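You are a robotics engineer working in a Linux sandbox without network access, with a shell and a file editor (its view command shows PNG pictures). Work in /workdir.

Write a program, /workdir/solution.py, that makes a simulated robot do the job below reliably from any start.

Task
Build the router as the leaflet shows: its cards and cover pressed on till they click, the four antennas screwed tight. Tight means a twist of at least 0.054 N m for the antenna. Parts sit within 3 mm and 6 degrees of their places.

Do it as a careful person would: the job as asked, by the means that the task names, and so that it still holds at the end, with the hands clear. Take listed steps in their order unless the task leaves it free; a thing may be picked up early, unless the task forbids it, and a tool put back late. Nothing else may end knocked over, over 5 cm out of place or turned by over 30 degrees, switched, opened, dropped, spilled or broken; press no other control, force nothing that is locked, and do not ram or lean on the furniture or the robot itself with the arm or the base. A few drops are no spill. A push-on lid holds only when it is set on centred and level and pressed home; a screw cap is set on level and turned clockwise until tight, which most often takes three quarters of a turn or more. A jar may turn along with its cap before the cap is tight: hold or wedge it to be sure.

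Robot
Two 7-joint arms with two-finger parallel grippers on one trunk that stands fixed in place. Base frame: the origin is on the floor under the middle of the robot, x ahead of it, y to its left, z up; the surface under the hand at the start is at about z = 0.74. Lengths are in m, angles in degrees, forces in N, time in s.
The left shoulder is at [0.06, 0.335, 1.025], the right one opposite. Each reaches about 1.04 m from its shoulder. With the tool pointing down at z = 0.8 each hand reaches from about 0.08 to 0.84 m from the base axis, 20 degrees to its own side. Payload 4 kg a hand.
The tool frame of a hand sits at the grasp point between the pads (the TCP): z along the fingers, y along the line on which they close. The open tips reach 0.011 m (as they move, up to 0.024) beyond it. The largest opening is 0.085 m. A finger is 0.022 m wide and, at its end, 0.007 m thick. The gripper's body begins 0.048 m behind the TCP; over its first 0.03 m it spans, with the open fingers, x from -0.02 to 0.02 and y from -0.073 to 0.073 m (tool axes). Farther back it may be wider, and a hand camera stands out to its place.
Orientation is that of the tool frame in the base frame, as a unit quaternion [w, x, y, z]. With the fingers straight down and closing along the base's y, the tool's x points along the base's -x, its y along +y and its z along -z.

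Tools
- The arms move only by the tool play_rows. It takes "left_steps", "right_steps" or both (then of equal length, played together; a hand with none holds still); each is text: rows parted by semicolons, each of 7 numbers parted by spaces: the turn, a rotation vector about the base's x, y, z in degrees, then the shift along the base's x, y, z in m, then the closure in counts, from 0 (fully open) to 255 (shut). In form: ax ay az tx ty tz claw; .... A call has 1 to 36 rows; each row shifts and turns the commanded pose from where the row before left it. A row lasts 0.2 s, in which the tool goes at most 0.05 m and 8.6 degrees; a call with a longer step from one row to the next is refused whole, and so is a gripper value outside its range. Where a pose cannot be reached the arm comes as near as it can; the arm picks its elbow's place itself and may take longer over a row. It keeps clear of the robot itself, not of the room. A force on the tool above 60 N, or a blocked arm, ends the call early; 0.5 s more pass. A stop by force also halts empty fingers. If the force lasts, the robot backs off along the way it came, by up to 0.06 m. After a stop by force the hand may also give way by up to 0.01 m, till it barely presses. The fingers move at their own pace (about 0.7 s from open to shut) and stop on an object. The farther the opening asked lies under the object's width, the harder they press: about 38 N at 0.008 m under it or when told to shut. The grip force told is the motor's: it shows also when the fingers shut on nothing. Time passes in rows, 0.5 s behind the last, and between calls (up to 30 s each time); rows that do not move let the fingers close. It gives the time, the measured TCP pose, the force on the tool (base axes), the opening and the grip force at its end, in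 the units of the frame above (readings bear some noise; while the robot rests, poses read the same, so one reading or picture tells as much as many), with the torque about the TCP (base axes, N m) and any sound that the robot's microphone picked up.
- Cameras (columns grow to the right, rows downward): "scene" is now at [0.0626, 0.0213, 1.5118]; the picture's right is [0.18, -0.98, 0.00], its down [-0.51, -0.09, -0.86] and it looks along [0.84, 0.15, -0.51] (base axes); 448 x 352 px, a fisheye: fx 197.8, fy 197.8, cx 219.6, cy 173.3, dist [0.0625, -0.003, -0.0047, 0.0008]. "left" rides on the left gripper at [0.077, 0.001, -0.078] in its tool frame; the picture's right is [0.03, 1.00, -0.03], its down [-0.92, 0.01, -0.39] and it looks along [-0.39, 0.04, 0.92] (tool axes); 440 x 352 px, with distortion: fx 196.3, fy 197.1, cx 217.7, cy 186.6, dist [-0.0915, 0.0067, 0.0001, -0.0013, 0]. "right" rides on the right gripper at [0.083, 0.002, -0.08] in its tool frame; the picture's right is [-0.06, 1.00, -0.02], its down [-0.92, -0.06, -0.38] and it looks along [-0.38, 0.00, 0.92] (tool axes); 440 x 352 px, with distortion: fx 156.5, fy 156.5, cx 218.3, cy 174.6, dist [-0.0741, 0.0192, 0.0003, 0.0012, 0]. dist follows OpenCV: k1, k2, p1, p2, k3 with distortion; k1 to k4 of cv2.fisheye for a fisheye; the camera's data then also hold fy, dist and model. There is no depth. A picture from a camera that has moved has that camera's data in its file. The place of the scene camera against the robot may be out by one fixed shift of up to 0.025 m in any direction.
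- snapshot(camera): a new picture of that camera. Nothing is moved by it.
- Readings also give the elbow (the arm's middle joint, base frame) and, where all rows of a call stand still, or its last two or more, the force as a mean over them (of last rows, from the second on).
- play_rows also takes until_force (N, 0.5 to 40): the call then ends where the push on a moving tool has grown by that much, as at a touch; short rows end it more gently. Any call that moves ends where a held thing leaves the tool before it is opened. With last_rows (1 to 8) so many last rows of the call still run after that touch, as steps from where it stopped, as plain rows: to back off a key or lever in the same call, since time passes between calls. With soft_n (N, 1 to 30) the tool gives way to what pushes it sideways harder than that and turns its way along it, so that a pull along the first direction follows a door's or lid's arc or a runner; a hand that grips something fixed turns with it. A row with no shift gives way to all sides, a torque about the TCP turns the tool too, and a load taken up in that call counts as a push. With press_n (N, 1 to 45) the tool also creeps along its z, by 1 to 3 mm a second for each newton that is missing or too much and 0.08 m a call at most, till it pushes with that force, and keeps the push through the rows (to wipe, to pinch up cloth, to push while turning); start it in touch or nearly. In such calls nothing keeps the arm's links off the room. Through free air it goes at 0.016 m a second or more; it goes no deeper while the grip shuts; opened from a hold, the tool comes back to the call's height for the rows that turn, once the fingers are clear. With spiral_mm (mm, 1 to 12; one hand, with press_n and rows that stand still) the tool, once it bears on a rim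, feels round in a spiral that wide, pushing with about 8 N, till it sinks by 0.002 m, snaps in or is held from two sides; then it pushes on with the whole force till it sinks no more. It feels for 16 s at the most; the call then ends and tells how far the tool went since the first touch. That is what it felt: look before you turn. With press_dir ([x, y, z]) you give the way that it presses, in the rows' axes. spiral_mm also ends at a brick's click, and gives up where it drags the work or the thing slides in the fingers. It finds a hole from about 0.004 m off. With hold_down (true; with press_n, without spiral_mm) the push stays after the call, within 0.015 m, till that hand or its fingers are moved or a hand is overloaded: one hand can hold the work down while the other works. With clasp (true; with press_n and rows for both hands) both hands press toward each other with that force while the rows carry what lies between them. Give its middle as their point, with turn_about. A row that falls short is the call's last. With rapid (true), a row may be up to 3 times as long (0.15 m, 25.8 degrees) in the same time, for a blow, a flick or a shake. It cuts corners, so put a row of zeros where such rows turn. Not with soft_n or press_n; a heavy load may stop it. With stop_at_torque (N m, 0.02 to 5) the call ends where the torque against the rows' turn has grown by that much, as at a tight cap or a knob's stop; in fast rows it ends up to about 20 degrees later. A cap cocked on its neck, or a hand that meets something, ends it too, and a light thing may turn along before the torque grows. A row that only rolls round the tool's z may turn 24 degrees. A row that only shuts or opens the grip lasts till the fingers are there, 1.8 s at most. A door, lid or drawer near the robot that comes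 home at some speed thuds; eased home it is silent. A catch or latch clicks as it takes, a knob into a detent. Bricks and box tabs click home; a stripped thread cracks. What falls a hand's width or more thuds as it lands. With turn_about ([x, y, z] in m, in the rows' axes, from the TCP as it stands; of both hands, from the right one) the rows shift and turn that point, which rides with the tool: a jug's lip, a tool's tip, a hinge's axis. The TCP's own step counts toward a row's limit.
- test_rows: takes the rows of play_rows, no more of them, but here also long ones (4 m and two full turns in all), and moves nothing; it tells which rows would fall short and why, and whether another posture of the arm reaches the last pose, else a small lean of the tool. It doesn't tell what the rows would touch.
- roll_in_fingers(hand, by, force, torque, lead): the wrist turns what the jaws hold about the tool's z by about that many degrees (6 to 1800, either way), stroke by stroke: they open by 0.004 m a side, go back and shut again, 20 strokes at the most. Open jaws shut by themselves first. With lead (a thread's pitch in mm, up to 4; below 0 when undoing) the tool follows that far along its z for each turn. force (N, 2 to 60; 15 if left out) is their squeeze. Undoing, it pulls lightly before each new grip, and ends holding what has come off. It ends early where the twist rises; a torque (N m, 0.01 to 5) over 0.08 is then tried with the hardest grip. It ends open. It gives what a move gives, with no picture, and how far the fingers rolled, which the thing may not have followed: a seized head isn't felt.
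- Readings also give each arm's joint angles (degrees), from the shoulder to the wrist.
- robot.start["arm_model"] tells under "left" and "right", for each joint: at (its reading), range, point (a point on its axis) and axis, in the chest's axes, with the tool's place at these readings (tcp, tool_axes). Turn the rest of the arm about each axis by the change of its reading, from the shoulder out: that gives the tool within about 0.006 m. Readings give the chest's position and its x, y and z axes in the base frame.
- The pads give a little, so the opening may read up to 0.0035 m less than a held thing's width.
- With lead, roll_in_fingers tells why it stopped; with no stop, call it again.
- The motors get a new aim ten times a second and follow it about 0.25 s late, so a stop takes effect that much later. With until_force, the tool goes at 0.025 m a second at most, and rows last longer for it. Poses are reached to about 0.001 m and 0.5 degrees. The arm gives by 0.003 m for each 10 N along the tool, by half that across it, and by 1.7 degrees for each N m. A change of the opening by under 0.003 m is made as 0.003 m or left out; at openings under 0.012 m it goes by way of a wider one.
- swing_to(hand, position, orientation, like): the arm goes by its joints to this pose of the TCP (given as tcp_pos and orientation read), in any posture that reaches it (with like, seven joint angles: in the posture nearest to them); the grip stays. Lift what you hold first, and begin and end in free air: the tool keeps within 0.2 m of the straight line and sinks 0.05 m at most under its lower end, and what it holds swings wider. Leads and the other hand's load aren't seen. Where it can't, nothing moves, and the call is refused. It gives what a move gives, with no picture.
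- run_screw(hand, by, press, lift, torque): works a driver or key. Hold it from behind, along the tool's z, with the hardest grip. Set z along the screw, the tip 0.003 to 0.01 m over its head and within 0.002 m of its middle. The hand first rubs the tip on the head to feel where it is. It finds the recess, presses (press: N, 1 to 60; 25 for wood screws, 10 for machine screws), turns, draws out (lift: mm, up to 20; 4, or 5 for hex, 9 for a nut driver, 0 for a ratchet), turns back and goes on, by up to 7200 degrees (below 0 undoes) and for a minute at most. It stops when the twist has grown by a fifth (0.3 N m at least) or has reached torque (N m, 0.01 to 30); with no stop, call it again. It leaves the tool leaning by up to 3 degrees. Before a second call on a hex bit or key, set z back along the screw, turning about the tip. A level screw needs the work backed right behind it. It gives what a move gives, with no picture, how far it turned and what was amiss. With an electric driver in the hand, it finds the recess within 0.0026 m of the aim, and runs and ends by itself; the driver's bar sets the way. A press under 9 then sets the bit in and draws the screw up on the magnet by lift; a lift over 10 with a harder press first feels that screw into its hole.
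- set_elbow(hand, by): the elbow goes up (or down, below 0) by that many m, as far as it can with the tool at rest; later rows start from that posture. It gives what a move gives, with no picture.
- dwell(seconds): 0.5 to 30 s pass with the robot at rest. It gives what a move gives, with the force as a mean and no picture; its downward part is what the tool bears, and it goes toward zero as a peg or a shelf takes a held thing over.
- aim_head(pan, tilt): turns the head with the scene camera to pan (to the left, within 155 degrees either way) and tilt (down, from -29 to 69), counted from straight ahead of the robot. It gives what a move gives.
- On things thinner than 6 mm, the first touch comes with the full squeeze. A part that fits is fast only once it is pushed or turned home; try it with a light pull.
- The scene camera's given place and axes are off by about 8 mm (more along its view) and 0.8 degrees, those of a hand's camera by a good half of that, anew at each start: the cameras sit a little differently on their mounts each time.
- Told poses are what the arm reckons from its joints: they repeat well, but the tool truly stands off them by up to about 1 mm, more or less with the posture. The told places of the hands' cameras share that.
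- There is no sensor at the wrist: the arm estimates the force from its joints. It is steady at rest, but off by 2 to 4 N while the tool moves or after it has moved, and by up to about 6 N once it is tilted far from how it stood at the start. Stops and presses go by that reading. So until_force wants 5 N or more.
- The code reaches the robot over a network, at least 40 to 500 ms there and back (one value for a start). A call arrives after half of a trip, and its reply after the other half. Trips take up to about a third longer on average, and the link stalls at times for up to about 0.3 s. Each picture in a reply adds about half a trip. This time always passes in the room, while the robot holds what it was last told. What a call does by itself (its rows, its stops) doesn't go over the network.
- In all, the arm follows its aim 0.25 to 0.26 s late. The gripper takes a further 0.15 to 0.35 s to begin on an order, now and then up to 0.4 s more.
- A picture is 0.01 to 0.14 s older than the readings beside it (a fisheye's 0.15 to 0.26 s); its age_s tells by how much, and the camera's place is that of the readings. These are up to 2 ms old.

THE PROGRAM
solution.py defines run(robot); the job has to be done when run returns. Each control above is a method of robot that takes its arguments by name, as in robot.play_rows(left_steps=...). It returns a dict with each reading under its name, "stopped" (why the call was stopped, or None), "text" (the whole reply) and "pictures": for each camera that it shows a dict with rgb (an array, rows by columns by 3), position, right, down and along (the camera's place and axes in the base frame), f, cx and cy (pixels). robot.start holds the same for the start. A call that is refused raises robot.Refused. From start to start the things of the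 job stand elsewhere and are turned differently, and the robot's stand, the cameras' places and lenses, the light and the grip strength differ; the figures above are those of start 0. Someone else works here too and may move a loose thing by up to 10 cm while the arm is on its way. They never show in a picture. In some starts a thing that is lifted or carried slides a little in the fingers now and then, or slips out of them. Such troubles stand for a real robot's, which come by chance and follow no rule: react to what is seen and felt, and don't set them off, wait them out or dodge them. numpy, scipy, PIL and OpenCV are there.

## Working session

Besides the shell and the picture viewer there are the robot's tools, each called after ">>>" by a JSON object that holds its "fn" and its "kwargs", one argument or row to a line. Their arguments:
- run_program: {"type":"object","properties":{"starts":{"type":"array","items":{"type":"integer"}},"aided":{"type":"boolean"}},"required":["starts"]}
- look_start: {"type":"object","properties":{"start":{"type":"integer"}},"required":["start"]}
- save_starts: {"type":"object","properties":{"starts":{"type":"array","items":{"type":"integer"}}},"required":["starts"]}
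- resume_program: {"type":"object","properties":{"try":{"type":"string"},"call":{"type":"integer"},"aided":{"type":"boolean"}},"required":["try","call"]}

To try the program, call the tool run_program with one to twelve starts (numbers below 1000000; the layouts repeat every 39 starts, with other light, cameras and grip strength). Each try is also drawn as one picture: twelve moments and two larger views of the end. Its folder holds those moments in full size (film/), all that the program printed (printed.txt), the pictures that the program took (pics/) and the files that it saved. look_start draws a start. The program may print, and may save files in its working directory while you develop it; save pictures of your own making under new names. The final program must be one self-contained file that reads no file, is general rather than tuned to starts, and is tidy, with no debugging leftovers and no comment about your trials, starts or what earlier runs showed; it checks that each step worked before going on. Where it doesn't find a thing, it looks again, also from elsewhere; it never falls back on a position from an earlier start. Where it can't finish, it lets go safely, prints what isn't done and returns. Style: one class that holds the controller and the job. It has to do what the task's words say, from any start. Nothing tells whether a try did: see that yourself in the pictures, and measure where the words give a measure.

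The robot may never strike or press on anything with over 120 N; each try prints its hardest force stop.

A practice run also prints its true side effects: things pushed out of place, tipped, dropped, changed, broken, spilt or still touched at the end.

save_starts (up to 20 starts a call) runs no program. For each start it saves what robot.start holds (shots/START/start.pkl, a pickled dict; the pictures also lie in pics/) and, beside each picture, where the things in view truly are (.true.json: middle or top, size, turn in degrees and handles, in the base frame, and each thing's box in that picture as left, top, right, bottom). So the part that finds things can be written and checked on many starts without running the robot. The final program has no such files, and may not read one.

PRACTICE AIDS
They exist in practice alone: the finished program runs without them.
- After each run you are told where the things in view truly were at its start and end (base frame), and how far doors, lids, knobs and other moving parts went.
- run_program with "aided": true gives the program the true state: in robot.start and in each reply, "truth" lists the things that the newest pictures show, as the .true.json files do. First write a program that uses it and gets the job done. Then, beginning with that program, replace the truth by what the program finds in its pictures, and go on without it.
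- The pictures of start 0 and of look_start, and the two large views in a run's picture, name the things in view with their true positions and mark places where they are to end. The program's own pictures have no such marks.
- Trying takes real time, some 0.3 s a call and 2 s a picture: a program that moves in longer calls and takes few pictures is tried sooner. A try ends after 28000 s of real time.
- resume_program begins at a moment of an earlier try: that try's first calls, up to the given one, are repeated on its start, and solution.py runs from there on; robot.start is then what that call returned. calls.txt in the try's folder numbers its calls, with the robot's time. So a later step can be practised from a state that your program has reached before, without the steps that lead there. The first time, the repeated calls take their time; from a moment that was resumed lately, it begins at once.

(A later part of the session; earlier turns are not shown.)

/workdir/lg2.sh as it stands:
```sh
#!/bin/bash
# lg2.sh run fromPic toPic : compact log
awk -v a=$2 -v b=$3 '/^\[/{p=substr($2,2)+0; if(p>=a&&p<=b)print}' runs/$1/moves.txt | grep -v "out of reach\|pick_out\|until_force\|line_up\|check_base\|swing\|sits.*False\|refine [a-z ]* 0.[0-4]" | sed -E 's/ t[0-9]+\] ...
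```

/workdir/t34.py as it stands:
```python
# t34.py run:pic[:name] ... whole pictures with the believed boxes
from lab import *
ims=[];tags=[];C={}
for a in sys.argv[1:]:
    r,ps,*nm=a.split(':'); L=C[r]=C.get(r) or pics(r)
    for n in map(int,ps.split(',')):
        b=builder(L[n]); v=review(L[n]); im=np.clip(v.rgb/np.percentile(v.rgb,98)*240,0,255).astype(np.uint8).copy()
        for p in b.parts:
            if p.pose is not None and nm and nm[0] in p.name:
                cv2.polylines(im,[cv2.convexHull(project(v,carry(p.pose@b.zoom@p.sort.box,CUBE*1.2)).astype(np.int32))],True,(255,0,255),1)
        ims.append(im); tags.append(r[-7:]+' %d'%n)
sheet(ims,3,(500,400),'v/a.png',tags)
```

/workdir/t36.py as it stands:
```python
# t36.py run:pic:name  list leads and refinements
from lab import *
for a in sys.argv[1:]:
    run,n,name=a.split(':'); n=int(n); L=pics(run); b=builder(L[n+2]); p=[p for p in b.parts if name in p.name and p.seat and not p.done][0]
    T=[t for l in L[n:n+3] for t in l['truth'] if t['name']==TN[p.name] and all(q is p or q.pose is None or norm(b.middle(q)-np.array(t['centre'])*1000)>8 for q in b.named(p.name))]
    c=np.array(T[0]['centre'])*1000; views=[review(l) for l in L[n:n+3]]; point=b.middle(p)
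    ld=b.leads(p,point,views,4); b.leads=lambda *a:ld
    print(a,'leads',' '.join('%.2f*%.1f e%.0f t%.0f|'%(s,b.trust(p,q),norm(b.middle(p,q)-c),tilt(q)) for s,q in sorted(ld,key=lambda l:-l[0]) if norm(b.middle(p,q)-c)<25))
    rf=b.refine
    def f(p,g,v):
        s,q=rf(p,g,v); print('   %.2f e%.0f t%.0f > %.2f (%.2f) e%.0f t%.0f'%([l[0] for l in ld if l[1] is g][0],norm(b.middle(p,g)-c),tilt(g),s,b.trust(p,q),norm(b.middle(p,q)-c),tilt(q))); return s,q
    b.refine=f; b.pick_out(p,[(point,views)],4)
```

>>> {"fn": "run_program", "kwargs": {
  "starts": [117,80,81,83,86,90,92,94],
  "aided": true
}}

```text
start 117: the program ran to its end; ended at 1175 s after 512 calls; force stops 0; side effects: none; picture: runs/025_start117/film.png
truly, at the start (base frame, m): main board middle [0.517, -0.246, 0.76], turned -96.0 degrees; copper heat sink middle [0.763, -0.149, 0.755], turned 64.0 degrees; small heat sink middle [0.669, -0.172, 0.754], turned -71.0 degrees; small heat sink middle [0.619, -0.167, 0.754], turned -113.0 degrees; cooling fan middle [0.624, -0.293, 0.753], turned 164.0 degrees; backup battery middle [0.569, -0.395, 0.748], turned -179.0 degrees; light guide middle [0.819, -0.201, 0.749], turned -74.0 degrees; blue radio card middle [0.784, -0.302, 0.751], turned 2.0 degrees; red radio card middle [0.806, -0.372, 0.744], turned -63.0 degrees; yellow radio card middle [0.714, -0.32, 0.751], turned 145.0 degrees; router cover middle [0.602, 0.322, 0.761], turned -95.0 degrees; antenna middle [0.759, 0.402, 0.812], turned -69.0 degrees; antenna middle [0.739, 0.36, 0.812], turned 148.0 degrees; antenna middle [0.759, 0.273, 0.812], turned -144.0 degrees; antenna middle [0.75, 0.23, 0.812], turned -93.0 degrees
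truly, at the end (base frame, m): main board middle [0.517, -0.246, 0.76], turned -96.0 degrees; copper heat sink middle [0.763, -0.149, 0.755], turned 64.0 degrees; small heat sink middle [0.669, -0.172, 0.754], turned -71.0 degrees; small heat sink middle [0.619, -0.168, 0.754], turned -113.0 degrees; cooling fan middle [0.625, -0.294, 0.753], turned 164.0 degrees; backup battery middle [0.569, -0.395, 0.748], turned -179.0 degrees; light guide middle [0.819, -0.201, 0.749], turned -74.0 degrees; blue radio card middle [0.784, -0.302, 0.751], turned 2.0 degrees; red radio card middle [0.806, -0.372, 0.744], turned -63.0 degrees; yellow radio card middle [0.714, -0.321, 0.751], turned 145.0 degrees; router cover middle [0.679, 0.049, 0.778], turned 87.0 degrees; antenna middle [0.758, 0.131, 0.829], turned 108.0 degrees; antenna middle [0.755, 0.074, 0.832], turned 137.0 degrees; antenna middle [0.752, 0.017, 0.832], turned -163.0 degrees; antenna middle [0.748, -0.041, 0.832], turned 159.0 degrees
Not done: main board, battery, blue card, red card, yellow card, copper heat sink, fan, light guide, small heat sink, small heat sink.
wall 1867 sim 1175 pics 128

start 80: the program ran to its end; ended at 1219 s after 536 calls; force stops 0; side effects: none; picture: runs/025_start80/film.png
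truly, at the start (base frame, m): main board middle [0.511, -0.354, 0.759], turned -92.0 degrees; copper heat sink middle [0.694, -0.248, 0.753], turned 54.0 degrees; small heat sink middle [0.445, -0.218, 0.751], turned -103.0 degrees; small heat sink middle [0.736, -0.433, 0.751], turned 91.0 degrees; cooling fan middle [0.586, -0.439, 0.75], turned -28.0 degrees; backup battery middle [0.647, -0.462, 0.753], turned -120.0 degrees; light guide middle [0.761, -0.28, 0.746], turned 94.0 degrees; blue radio card middle [0.507, -0.487, 0.745], turned 167.0 degrees; red radio card middle [0.591, -0.212, 0.748], turned 162.0 degrees; yellow radio card middle [0.744, -0.486, 0.746], turned -140.0 degrees; router cover middle [0.537, 0.234, 0.759], turned -94.0 degrees; antenna middle [0.67, 0.321, 0.812], turned -21.0 degrees; antenna middle [0.674, 0.26, 0.812], turned -137.0 degrees; antenna middle [0.681, 0.174, 0.812], turned 114.0 degrees; antenna middle [0.693, 0.14, 0.812], turned -92.0 degrees; router shell middle [0.633, -0.05, 0.757], turned -92.0 degrees
truly, at the end (base frame, m): main board middle [0.511, -0.354, 0.759], turned -92.0 degrees; copper heat sink middle [0.694, -0.248, 0.753], turned 54.0 degrees; small heat sink middle [0.445, -0.218, 0.751], turned -103.0 degrees; cooling fan middle [0.586, -0.439, 0.75], turned -28.0 degrees; backup battery middle [0.647, -0.462, 0.753], turned -120.0 degrees; light guide middle [0.761, -0.28, 0.746], turned 94.0 degrees; blue radio card middle [0.507, -0.487, 0.745], turned 168.0 degrees; red radio card middle [0.591, -0.212, 0.748], turned 162.0 degrees; router cover middle [0.622, -0.049, 0.777], turned -92.0 degrees; antenna middle [0.702, 0.038, 0.829], turned -121.0 degrees; antenna middle [0.7, -0.022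, 0.832], turned 42.0 degrees; antenna middle [0.73, 0.067, 0.75], turned 175.0 degrees; antenna middle [0.696, -0.142, 0.832], turned 15.0 degrees
antenna FAILED go into its place")
RuntimeError: the antenna won't go into its place
Not done: main board, battery, blue card, red card, yellow card, copper heat sink, fan, light guide, small heat sink, small heat sink.
wall 1982 sim 1219 pics 162

start 81: the program ran to its end; ended at 1201 s after 545 calls; force stops 0; side effects: none; picture: runs/025_start81/film.png
truly, at the start (base frame, m): main board middle [0.43, -0.366, 0.76], turned 92.0 degrees; copper heat sink middle [0.625, -0.321, 0.758], turned -165.0 degrees; small heat sink middle [0.724, -0.426, 0.757], turned -61.0 degrees; small heat sink middle [0.55, -0.419, 0.757], turned -171.0 degrees; cooling fan middle [0.594, -0.366, 0.755], turned 145.0 degrees; backup battery middle [0.752, -0.353, 0.757], turned 17.0 degrees; light guide middle [0.736, -0.298, 0.759], turned 70.0 degrees; blue radio card middle [0.587, -0.284, 0.754], turned -60.0 degrees; red radio card middle [0.409, -0.131, 0.754], turned -52.0 degrees; yellow radio card middle [0.393, -0.071, 0.75], turned 15.0 degrees; router cover middle [0.49, 0.269, 0.764], turned -90.0 degrees; antenna middle [0.667, 0.355, 0.817], turned 176.0 degrees; antenna middle [0.623, 0.299, 0.817], turned 62.0 degrees; antenna middle [0.644, 0.275, 0.817], turned -163.0 degrees; antenna middle [0.652, 0.187, 0.817], turned -88.0 degrees; router shell middle [0.606, -0.007, 0.762], turned -88.0 degrees
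truly, at the end (base frame, m): main board middle [0.429, -0.366, 0.76], turned 92.0 degrees; copper heat sink middle [0.625, -0.321, 0.758], turned -165.0 degrees; small heat sink middle [0.55, -0.419, 0.757], turned -171.0 degrees; cooling fan middle [0.594, -0.366, 0.755], turned 145.0 degrees; backup battery middle [0.754, -0.353, 0.756], turned 15.0 degrees; light guide middle [0.736, -0.298, 0.759], turned 70.0 degrees; blue radio card middle [0.587, -0.284, 0.754], turned -60.0 degrees; red radio card middle [0.41, -0.131, 0.754], turned -52.0 degrees; yellow radio card middle [0.391, -0.071, 0.75], turned 13.0 degrees; router cover middle [0.595, -0.007, 0.782], turned -88.0 degrees; antenna middle [0.669, 0.085, 0.835], turned 97.0 degrees; antenna middle [0.671, 0.025, 0.837], turned 36.0 degrees; antenna middle [0.673, -0.035, 0.837], turned 48.0 degrees; antenna middle [0.675, -0.094, 0.837], turned 80.0 degrees
Not done: main board, battery, blue card, red card, yellow card, copper heat sink, fan, light guide, small heat sink, small heat sink.
wall 2016 sim 1201 pics 138

start 83: the program ran to its end; ended at 2976 s after 1065 calls; force stops 0; side effects: none; picture: runs/025_start83/film.png
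truly, at the start (base frame, m): main board middle [0.416, -0.317, 0.768], turned 87.0 degrees; copper heat sink middle [0.61, -0.104, 0.765], turned -53.0 degrees; small heat sink middle [0.501, -0.342, 0.764], turned -146.0 degrees; small heat sink middle [0.679, -0.119, 0.764], turned 79.0 degrees; cooling fan middle [0.638, -0.258, 0.762], turned 21.0 degrees; backup battery middle [0.697, -0.304, 0.766], turned 86.0 degrees; light guide middle [0.677, -0.169, 0.766], turned 81.0 degrees; blue radio card middle [0.607, -0.186, 0.761], turned 66.0 degrees; red radio card middle [0.701, -0.199, 0.761], turned 88.0 degrees; yellow radio card middle [0.55, -0.316, 0.761], turned 160.0 degrees; router cover middle [0.43, 0.322, 0.771], turned -86.0 degrees; antenna middle [0.563, 0.439, 0.822], turned -54.0 degrees; antenna middle [0.579, 0.399, 0.822], turned -26.0 degrees; antenna middle [0.569, 0.29, 0.822], turned -103.0 degrees; antenna middle [0.593, 0.254, 0.822], turned -84.0 degrees; teal router board middle [0.524, 0.059, 0.76], turned -84.0 degrees
truly, at the end (base frame, m): main board middle [0.416, -0.318, 0.768], turned 87.0 degrees; copper heat sink middle [0.607, -0.105, 0.765], turned -51.0 degrees; small heat sink middle [0.501, -0.343, 0.764], turned -146.0 degrees; small heat sink middle [0.679, -0.119, 0.764], turned 79.0 degrees; cooling fan middle [0.638, -0.258, 0.762], turned 21.0 degrees; backup battery middle [0.697, -0.305, 0.766], turned 86.0 degrees; light guide middle [0.677, -0.169, 0.766], turned 81.0 degrees; blue radio card middle [0.607, -0.187, 0.761], turned 66.0 degrees; red radio card middle [0.701, -0.199, 0.761], turned 88.0 degrees; yellow radio card middle [0.55, -0.316, 0.761], turned 160.0 degrees; router cover middle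 [0.55, 0.062, 0.788], turned -84.0 degrees; antenna middle [1.027, 0.469, 0.755], turned -162.0 degrees; antenna middle [0.621, 0.098, 0.843], turned 139.0 degrees; antenna middle [0.627, 0.04, 0.843], turned 104.0 degrees; antenna middle [0.633, -0.018, 0.843], turned 92.0 degrees
antenna FAILED go into its place")
RuntimeError: the antenna won't go into its place
antenna FAILED go into its place")
RuntimeError: the antenna won't go into its place
Not done: main board, battery, blue card, red card, yellow card, copper heat sink, fan, light guide, small heat sink, small heat sink.
wall 4387 sim 2976 pics 372

start 86: the program ran to its end; ended at 1581 s after 637 calls; force stops 0; side effects: none; picture: runs/025_start86/film.png
truly, at the start (base frame, m): main board middle [0.566, -0.426, 0.764], turned 153.0 degrees; copper heat sink middle [0.714, -0.179, 0.765], turned 25.0 degrees; small heat sink middle [0.785, -0.302, 0.764], turned -160.0 degrees; small heat sink middle [0.851, -0.229, 0.756], turned -92.0 degrees; cooling fan middle [0.646, -0.367, 0.762], turned 171.0 degrees; backup battery middle [0.723, -0.266, 0.766], turned -64.0 degrees; light guide middle [0.558, -0.268, 0.766], turned 69.0 degrees; blue radio card middle [0.894, -0.278, 0.753], turned 163.0 degrees; red radio card middle [0.552, -0.211, 0.761], turned 16.0 degrees; yellow radio card middle [0.665, -0.3, 0.761], turned -18.0 degrees; router cover middle [0.549, 0.26, 0.772], turned -88.0 degrees; antenna middle [0.707, 0.346, 0.823], turned -29.0 degrees; antenna middle [0.687, 0.281, 0.823], turned -129.0 degrees; antenna middle [0.682, 0.254, 0.823], turned -169.0 degrees; antenna middle [0.711, 0.185, 0.823], turned -86.0 degrees; teal router board middle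 [0.634, -0.01, 0.76], turned -86.0 degrees
truly, at the end (base frame, m): main board middle [0.566, -0.426, 0.764], turned 153.0 degrees; copper heat sink middle [0.715, -0.179, 0.765], turned 25.0 degrees; small heat sink middle [0.531, 0.003, 0.764], turned -41.0 degrees; cooling fan middle [0.646, -0.367, 0.762], turned 171.0 degrees; backup battery middle [0.723, -0.267, 0.766], turned -64.0 degrees; light guide middle [0.558, -0.268, 0.766], turned 68.0 degrees; red radio card middle [0.552, -0.211, 0.761], turned 16.0 degrees; yellow radio card middle [0.665, -0.3, 0.761], turned -18.0 degrees; router cover middle [0.661, -0.008, 0.789], turned -86.0 degrees; antenna middle [0.731, 0.085, 0.841], turned 99.0 degrees; antenna middle [0.735, 0.026, 0.843], turned 24.0 degrees; antenna middle [0.739, -0.033, 0.843], turned 166.0 degrees; antenna middle [0.804, 0.053, 0.755], turned -176.0 degrees
antenna FAILED go into its place")
RuntimeError: the antenna won't go into its place
Not done: main board, battery, blue card, red card, yellow card, copper heat sink, fan, light guide, small heat sink, small heat sink.
wall 2595 sim 1581 pics 193

start 90: the program ran to its end; ended at 1241 s after 548 calls; force stops 0; side effects: none; picture: runs/025_start90/film.png
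truly, at the start (base frame, m): main board middle [0.533, -0.284, 0.764], turned -167.0 degrees; copper heat sink middle [0.703, -0.158, 0.76], turned 101.0 degrees; small heat sink middle [0.426, -0.252, 0.751], turned -80.0 degrees; small heat sink middle [0.657, -0.372, 0.759], turned 89.0 degrees; cooling fan middle [0.678, -0.303, 0.757], turned 131.0 degrees; backup battery middle [0.729, -0.343, 0.761], turned 131.0 degrees; light guide middle [0.75, -0.2, 0.761], turned 84.0 degrees; blue radio card middle [0.73, -0.409, 0.756], turned 109.0 degrees; red radio card middle [0.657, -0.409, 0.756], turned 159.0 degrees; yellow radio card middle [0.611, -0.349, 0.756], turned -83.0 degrees; router cover middle [0.564, 0.289, 0.766], turned -95.0 degrees; antenna middle [0.742, 0.363, 0.818], turned -168.0 degrees; antenna middle [0.737, 0.292, 0.818], turned 4.0 degrees; antenna middle [0.719, 0.232, 0.818], turned 104.0 degrees; antenna middle [0.716, 0.193, 0.818], turned -93.0 degrees; teal router board middle [0.615, 0.009, 0.755], turned -93.0 degrees
truly, at the end (base frame, m): main board middle [0.533, -0.284, 0.764], turned -167.0 degrees; copper heat sink middle [0.703, -0.158, 0.76], turned 101.0 degrees; small heat sink middle [0.426, -0.252, 0.751], turned -80.0 degrees; small heat sink middle [0.657, -0.373, 0.759], turned 89.0 degrees; backup battery middle [0.729, -0.344, 0.761], turned 131.0 degrees; light guide middle [0.75, -0.2, 0.761], turned 84.0 degrees; blue radio card middle [0.73, -0.409, 0.756], turned 109.0 degrees; red radio card middle [0.657, -0.409, 0.756], turned 159.0 degrees; yellow radio card middle [0.612, -0.349, 0.756], turned -83.0 degrees; router cover middle [0.642, 0.007, 0.784], turned -94.0 degrees; antenna middle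 [0.724, 0.091, 0.836], turned 146.0 degrees; antenna middle [0.72, 0.032, 0.839], turned -5.0 degrees; antenna middle [0.717, -0.027, 0.839], turned 83.0 degrees; antenna middle [0.713, -0.086, 0.839], turned -10.0 degrees
Not done: main board, battery, blue card, red card, yellow card, copper heat sink, fan, light guide, small heat sink, small heat sink.
wall 2037 sim 1241 pics 152

start 92: the program ran to its end; ended at 956 s after 469 calls; force stops 0; side effects: none; picture: runs/025_start92/film.png
truly, at the start (base frame, m): main board middle [0.573, -0.175, 0.769], turned 79.0 degrees; copper heat sink middle [0.744, -0.066, 0.764], turned 47.0 degrees; small heat sink middle [0.769, -0.211, 0.762], turned -145.0 degrees; small heat sink middle [0.875, -0.28, 0.755], turned -39.0 degrees; cooling fan middle [0.716, -0.269, 0.761], turned -89.0 degrees; backup battery middle [0.777, -0.266, 0.764], turned 92.0 degrees; light guide middle [0.688, -0.228, 0.765], turned -21.0 degrees; blue radio card middle [0.504, 0.047, 0.757], turned -60.0 degrees; red radio card middle [0.684, -0.068, 0.759], turned 27.0 degrees; yellow radio card middle [0.746, -0.166, 0.759], turned 65.0 degrees; router cover middle [0.594, 0.382, 0.77], turned -89.0 degrees; antenna middle [0.759, 0.466, 0.822], turned 10.0 degrees; antenna middle [0.734, 0.433, 0.822], turned -170.0 degrees; antenna middle [0.731, 0.385, 0.822], turned -168.0 degrees; antenna middle [0.755, 0.304, 0.822], turned -87.0 degrees
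truly, at the end (base frame, m): main board middle [0.573, -0.175, 0.769], turned 79.0 degrees; copper heat sink middle [0.744, -0.066, 0.764], turned 47.0 degrees; backup battery middle [0.777, -0.266, 0.764], turned 92.0 degrees; light guide middle [0.688, -0.229, 0.765], turned -21.0 degrees; blue radio card middle [0.504, 0.047, 0.757], turned -60.0 degrees; red radio card middle [0.684, -0.068, 0.759], turned 27.0 degrees; router cover middle [0.702, 0.112, 0.787], turned 93.0 degrees; antenna middle [0.773, 0.205, 0.839], turned -14.0 degrees; antenna middle [0.777, 0.146, 0.842], turned 158.0 degrees; antenna middle [0.78, 0.087, 0.842], turned -146.0 degrees; antenna middle [0.783, 0.028, 0.842], turned -88.0 degrees
Not done: main board, battery, blue card, red card, yellow card, copper heat sink, fan, light guide, small heat sink, small heat sink.
wall 1645 sim 956 pics 123

start 94: the program ran to its end; ended at 1063 s after 480 calls; force stops 0; side effects: none; picture: runs/025_start94/film.png
truly, at the start (base frame, m): main board middle [0.471, -0.21, 0.753], turned -73.0 degrees; copper heat sink middle [0.708, -0.306, 0.747], turned -105.0 degrees; small heat sink middle [0.753, -0.264, 0.746], turned 140.0 degrees; small heat sink middle [0.631, -0.13, 0.746], turned -56.0 degrees; cooling fan middle [0.568, -0.294, 0.744], turned -104.0 degrees; backup battery middle [0.794, -0.37, 0.745], turned -137.0 degrees; light guide middle [0.741, -0.204, 0.748], turned 65.0 degrees; blue radio card middle [0.62, -0.205, 0.743], turned 78.0 degrees; red radio card middle [0.478, -0.424, 0.735], turned 37.0 degrees; yellow radio card middle [0.62, -0.364, 0.743], turned -161.0 degrees; router cover middle [0.508, 0.305, 0.753], turned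 -89.0 degrees; antenna middle [0.641, 0.384, 0.805], turned -115.0 degrees; antenna middle [0.681, 0.331, 0.805], turned 18.0 degrees; antenna middle [0.648, 0.306, 0.805], turned 110.0 degrees; antenna middle [0.67, 0.228, 0.805], turned -87.0 degrees; teal router board middle [0.591, 0.033, 0.741], turned -87.0 degrees
truly, at the end (base frame, m): main board middle [0.47, -0.21, 0.752], turned -73.0 degrees; copper heat sink middle [0.708, -0.307, 0.747], turned -105.0 degrees; small heat sink middle [0.631, -0.13, 0.746], turned -56.0 degrees; cooling fan middle [0.569, -0.294, 0.744], turned -104.0 degrees; backup battery middle [0.794, -0.37, 0.745], turned -137.0 degrees; light guide middle [0.741, -0.204, 0.748], turned 65.0 degrees; blue radio card middle [0.62, -0.205, 0.743], turned 78.0 degrees; red radio card middle [0.478, -0.424, 0.735], turned 37.0 degrees; yellow radio card middle [0.62, -0.364, 0.743], turned -161.0 degrees; router cover middle [0.618, 0.035, 0.771], turned -87.0 degrees; antenna middle [0.689, 0.127, 0.823], turned -105.0 degrees; antenna middle [0.692, 0.068, 0.826], turned 140.0 degrees; antenna middle [0.695, 0.009, 0.826], turned -5.0 degrees; antenna middle [0.698, -0.05, 0.826], turned -98.0 degrees
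Not done: main board, battery, blue card, red card, yellow card, copper heat sink, fan, light guide, small heat sink, small heat sink.
wall 1755 sim 1062 pics 127
```

```bash
cd /workdir; python sm.py runs/025_* | grep -v cove | cut -c1-220; python t32.py runs/025_* | grep -v " t0 .* e[012] t0" | cut -c1-110 | head -40
```

```text
# 025_start117
 ante@102 L DROP? Lrest*3 L ok 
 ante@212 L DROP? Lrest L ok 
 ante@285 L DROP? Lrest L ok 
 ante@357 L DROP?? Lrest L ok 
# 025_start80
 ante@110 R DROP?? Rrest R ok 
 ante@181 R DROP? noplan noplan?*5?? noplan? noplan??? noplan FAILED 
 ante@286 L DROP? Rrest SLIP?? Rrest R ok 
 ante@386 L DROP?? Lrest L ok 
# 025_start81
 ante@100 R DROP?? Lrest Rrest R ok 
 ante@189 L DROP? Lrest Rrest notake?? Rrest R ok 
 ante@298 L DROP? L ok 
 ante@352 L DROP? Lrest Rrest L ok 
# 025_start83
 ante@118 L DROP? Lrest?6 Rrest notake??? Rrest notake?? Rrest? R? Lrest?6 Rrest notake??? Rrest? L FAILED 
 ante@383 L DROP?? Rrest? L ok 
 ante@456 L DROP? Lrest?6 Rrest notake??? Rrest SLIP?29 Lrest notake?? Rrest notake??? Lrest?11 Rrest? L ok 
 ante@807 L DROP?14 Lrest notake?? Rrest notake?? noplan??? Rrest notake??? noplan? noplan?8 Rrest notake? noplan?11 noplan Rrest SLIP FAILED 
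# 025_start86
 ante@138 L DROP? noplan noplan?*3?? Lrest notake?7 noplan??? noplan??? Rrest? Rrest? Rrest notake FAILED 
 ante@344 L DROP? L ok 
 ante@393 L DROP? Lrest SLIP? Lrest SLIP Lrest L ok 
 ante@500 L DROP? L ok 
# 025_start90
 ante@102 L DROP?? Rrest R ok 
 ante@174 L DROP?? Lrest? Lrest L ok 
 ante@263 L DROP? L ok 
 ante@313 L DROP?? Lrest Lrest?16 Rrest L ok 
# 025_start92
 ante@117 L DROP?? Lrest Lrest L ok 
 ante@209 L DROP? Lrest L ok 
 ante@278 L DROP? L ok 
 ante@331 L DROP? L ok 
# 025_start94
 ante@107 L DROP? L ok 
 ante@157 L DROP? Lrest L ok 
 ante@225 L DROP? Lrest Lrest L ok 
 ante@319 L DROP? NO(1.4 -1.8 6.3/92.9) Lrest thud? Lrest L ok 
117 anten p42 guess [-29  57] true [-36 139   3] t94 y-164 got e3 t85 0.75 c8.9 
117 anten p69 guess [-116   59] true [-114  175    0] t90 y170 got e2 t90 0.74 c32.0 
117 anten p88 guess [-133   52] true [-167   66   17] t100 y-127 got e1 t101 0.74 c5.8 
117 anten p107 guess [-239   56] true [-178  104    7] t90 y4 got e2 t90 0.72 0.66 c3.7
80 anten p47 guess [-15  60] true [-35 105   6] t90 y16 got e1 t90 0.65 0.65 c11.0
80 anten p66 guess [-41  58] true [-57 132  -1] t90 y178 got e1 t90 0.86 noplan 
80 anten p112 guess [-170   46] true [-156   60   22] t88 y-158 got e123 t90 0.77 c38.8 
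80 anten p119 guess [-76 111] true [-156   60   22] t88 y-158 got e2 t88 0.64 0.61 c8.9
80 anten p138 guess [-266   38] true [-266   22    6] t90 y-6 got e1 t90 0.70 0.74 c12.4
81 anten p42 guess [-30  57] true [-50 178  -1] t90 y-177 got e2 t90 0.62 0.58 c16.9
81 anten p65 guess [-86  56] true [-126  190   -1] t90 y-179 got e2 t90 0.75 c20.1 
81 anten p110 guess [-167   68] true [-152  118    7] t90 y-172 got e2 t90 0.80 c3.6 
83 anten p46 guess [ 8 61] true [ -9 171  -1] t90 y17 got e0 t90 0.68 c12.8 
83 anten p128 guess [-78  50] true [-121   43   39] t70 y-107 got e1 t70 0.54 0.55 c4.1
83 anten p147 guess [-142   60] true [-137  104    7] t90 y-145 got e1 t90 0.68 c2.6 
83 anten p177 guess [-235  -82] true [-267  -66    7] t90 y144 got e202 t90 0.38 0.25 c3.6
83 anten p274 guess [-194   55] true [-355  506   -1] t90 y-162 got e803 t90 0.31 0.06 c2.5
86 anten p58 guess [-29  58] true [-51 130  -1] t90 y-176 got e0 t91 0.86 noplan 
86 anten p146 guess [-176   48] true [-261  -39    7] t90 y120 got e1 t90 0.86 c4.7 
86 anten p153 guess [-253 -125] true [-330  -55    7] t90 y-142 got e1 t90 0.79 c8.8 
86 anten p160 guess [-326  -59] true [-312  -41    7] t90 y-145 got e1 t90 c8.8 
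90 anten p42 guess [ 9 61] true [ 22 123   7] t90 y177 got e2 t90 0.68 0.62 c11.5
90 anten p61 guess [-116   58] true [-123  135    4] t94 y18 got e4 t95 0.65 0.63 c4.8
90 anten p99 guess [-244   68] true [-238  162   -1] t90 y-8 got e2 t90 0.62 0.61 c26.0
92 anten p49 guess [-30  59] true [-49 164   0] t90 y178 got e4 t90 0.69 0.62 c27.7
92 anten p72 guess [-83  53] true [-97 175   0] t90 y176 got e3 t90 0.71 c32.2 
92 anten p91 guess [-244   45] true [-320   40   68] t0 y-176 got e3 t0 0.82 c1.5 
92 anten p106 guess [-275   65] true [-353   65   68] t0 y2 got e3 t0 0.89 c0.7 
94 anten p57 guess [-82  53] true [-124   37   39] t60 y137 got e2 t60 0.81 c5.8 
94 anten p76 guess [-142   66] true [-160  192   -1] t90 y-4 got e2 t90 0.73 c20.6 
94 anten p99 guess [-163   55] true [-155   53   25] t84 y-153 got e2 t93 0.64 c11.5 
```

```bash
cd /workdir && python t34.py 025_start83:177,178,179:antenna; python t36.py 025_start83:177:antenna | cut -c1-200; bash lg2.sh 025_start83 49 56 150 | head -12
```

```text
025_start83:177:antenna leads 0.76*1.0 e1 t90| 0.67*1.0 e18 t90| 0.36*1.0 e16 t77|
   0.76 e1 t90 > 0.38 (1.00) e1 t90
[143 p49 refine 0.67 3 [749. 29. 755.] err [-0.9 1.8 -0.2] tilt 90.0/90
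[150 p52 refine 0.67 3 [710. 153. 755.] err [-0.4 0.1 -0.2] tilt 90.0/90
[150 p52 plan left cost 12.8 w 11 open 28 lean 15 -> left cost 3.9 w 11 open 28 lean 15 cramped False
[152 p53 refine 0.66 4 [710. 153. 755.] err [-0.3 0.3 -0.2] tilt 90.0/90
[157 p53 feel [-0.18 -0.59 -1.64 -0.18 -0.25 0.11]
[157 p53 straddle -1.6 err [-0.3 0.3 -0.2] tilt 90.0/90
[159 p53 take True 12.0 [ 1. 61. -24. 57. 10. 56. 56.]
[161 p53 feel [ 0.21 0.42 -0.05 0.24 0.12 -0.12]
[169 p56 refine 0.58 3 [450. 359. 762.] err [-0.5 -0.2 -0.7] tilt 90.0/90Traceback (most recent call last):
  File "/workdir/t36.py", line 12, in <module>
    b.refine=f; b.pick_out(p,[(point,views)],4)
                ~~~~~~~~~~^^^^^^^^^^^^^^^^^^^^^
  File "/workdir/src/e_class.py", line 357, in pick_out
    score, pose = self.examine(part, guess, views)
                  ~~~~~~~~~~~~^^^^^^^^^^^^^^^^^^^^
  File "/workdir/src/e_class.py", line 329, in examine
    return max((score, pose), self.refine(part, flipped, views), key=lambda item: item[0])
                              ~~~~~~~~~~~^^^^^^^^^^^^^^^^^^^^^^
  File "/workdir/t36.py", line 11, in f
    s,q=rf(p,g,v); print('   %.2f e%.0f t%.0f > %.2f (%.2f) e%.0f t%.0f'%([l[0] for l in ld if l[1] is g][0],norm(b.middle(p,g)-c),tilt(g),s,b.trust(p,q),norm(b.middle(p,q)-c),tilt(q))); return s,q
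                                                                          ~~~~~~~~~~~~~~~~~~~~~~~~~~~~~~~^^^
IndexError: list index out of range
```

View /workdir/v/a.png

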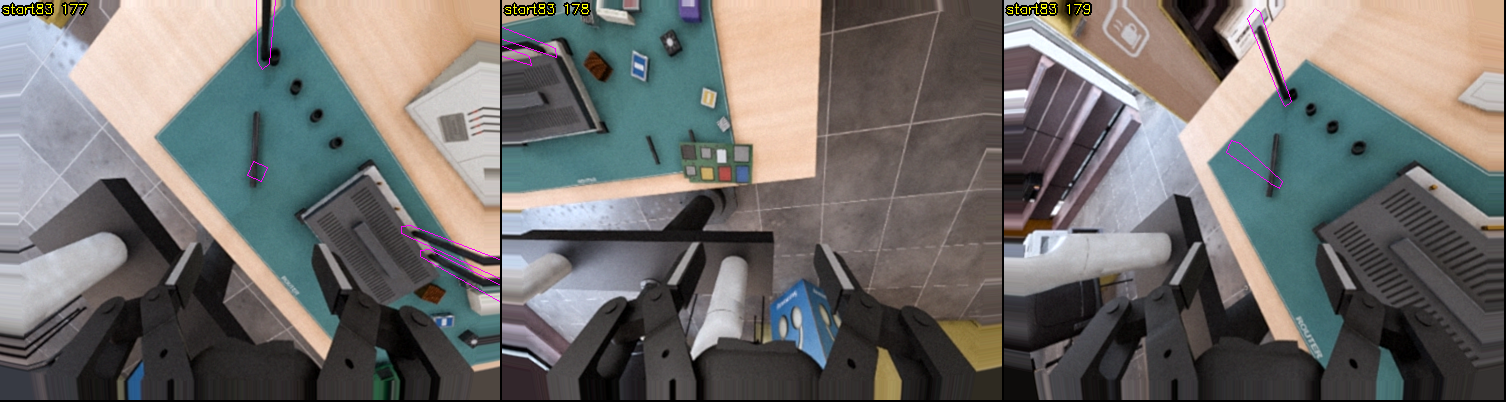

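```bash
cd /workdir && wc -l src/*.py && cat mk.sh && cat ed.py && ls
```

```text
  148 src/a_geo.py
  192 src/b_shapes.py
  185 src/c_fit.py
  114 src/d_search.py
  749 src/e_class.py
 1388 total
#!/bin/bash
# mk.sh [extra python line or file]
cd /workdir; cat src/*.py dev_log.py > solution.py
if [ -f "$1" ]; then cat "$1" >> solution.py; else echo "$1" >> solution.py; fi
python -c "import solution"; python chk.py
import re,sys
def sub(old,new,fn='src/e_class.py',n=1):
    s=open(fn).read(); assert s.count(old)==n,(s.count(old),old[:60]); open(fn,'w').write(s.replace(old,new))
def meth(new,fn='src/e_class.py',after=None):
    """replace (or add after) each method/function in text"""
    s=open(fn).read(); new=new.strip('\n'); ind=re.match(' *',new).group()
    for part in re.split(r'\n\n+(?=%sdef )'%ind,new):
        name=re.match(r' *def (\w+)',part).group(1)
        def find(name): return re.search(r'^%sdef %s\(.*?(?=\n\n+%s\S|\n\n\n|\n*\Z)'%(ind,name,ind),s,re.S|re.M)
        m=find(name)
        if m: s=s[:m.start()]+part+s[m.end():]
        else: m=find(after); s=s[:m.end()]+('\n\n' if ind else '\n\n\n')+part+s[m.end():]
        after=name
    open(fn,'w').write(s)
def drop(name,fn='src/e_class.py',ind='    '):
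    s=open(fn).read(); m=re.search(r'\n\n+%sdef %s\(.*?(?=\n\n+%s\S|\n\n\n|\n*\Z)'%(ind,name,ind),s,re.S); open(fn,'w').write(s[:m.start()]+s[m.end():])
B.pkl
ant.py
base.py
cal.pkl
cal.py
cand2.pkl
chk.py
dev_log.py
dev_survey.py
e1.py
e2.py
e3.py
e4.py
e5.py
e6.py
e7.py
e8.py
e9.py
ed.py
fin.py
fit0.py
geo.py
lab.py
lg.sh
lg2.sh
loads.pkl
loads2.pkl
m3.py
m9b.pkl
m9d.pkl
mk.sh
mont.py
old
parts.pkl
parts.py
pics
runs
shots
showlog.py
sm.py
solution.py
src
src_019
src_023
start0
t1.py
t10.py
t11.py
t12.py
t13.py
t14.py
t15.py
t16.py
t17.py
t18.py
t19.py
t2.py
t20.py
t21.py
t22.py
t23.py
t24.py
t25.py
t26.py
t27.py
t28.py
t29.py
t3.py
t30.py
t31.py
t32.py
t33.py
t34.py
t35.py
t36.py
t37.py
t38.py
t39.py
t4.py
t40.py
t41.py
t42.py
t43.py
t44.py
t45.py
t5.py
t6.py
t7.py
t8.py
t9.py
tplan.py
v
x1.py
```

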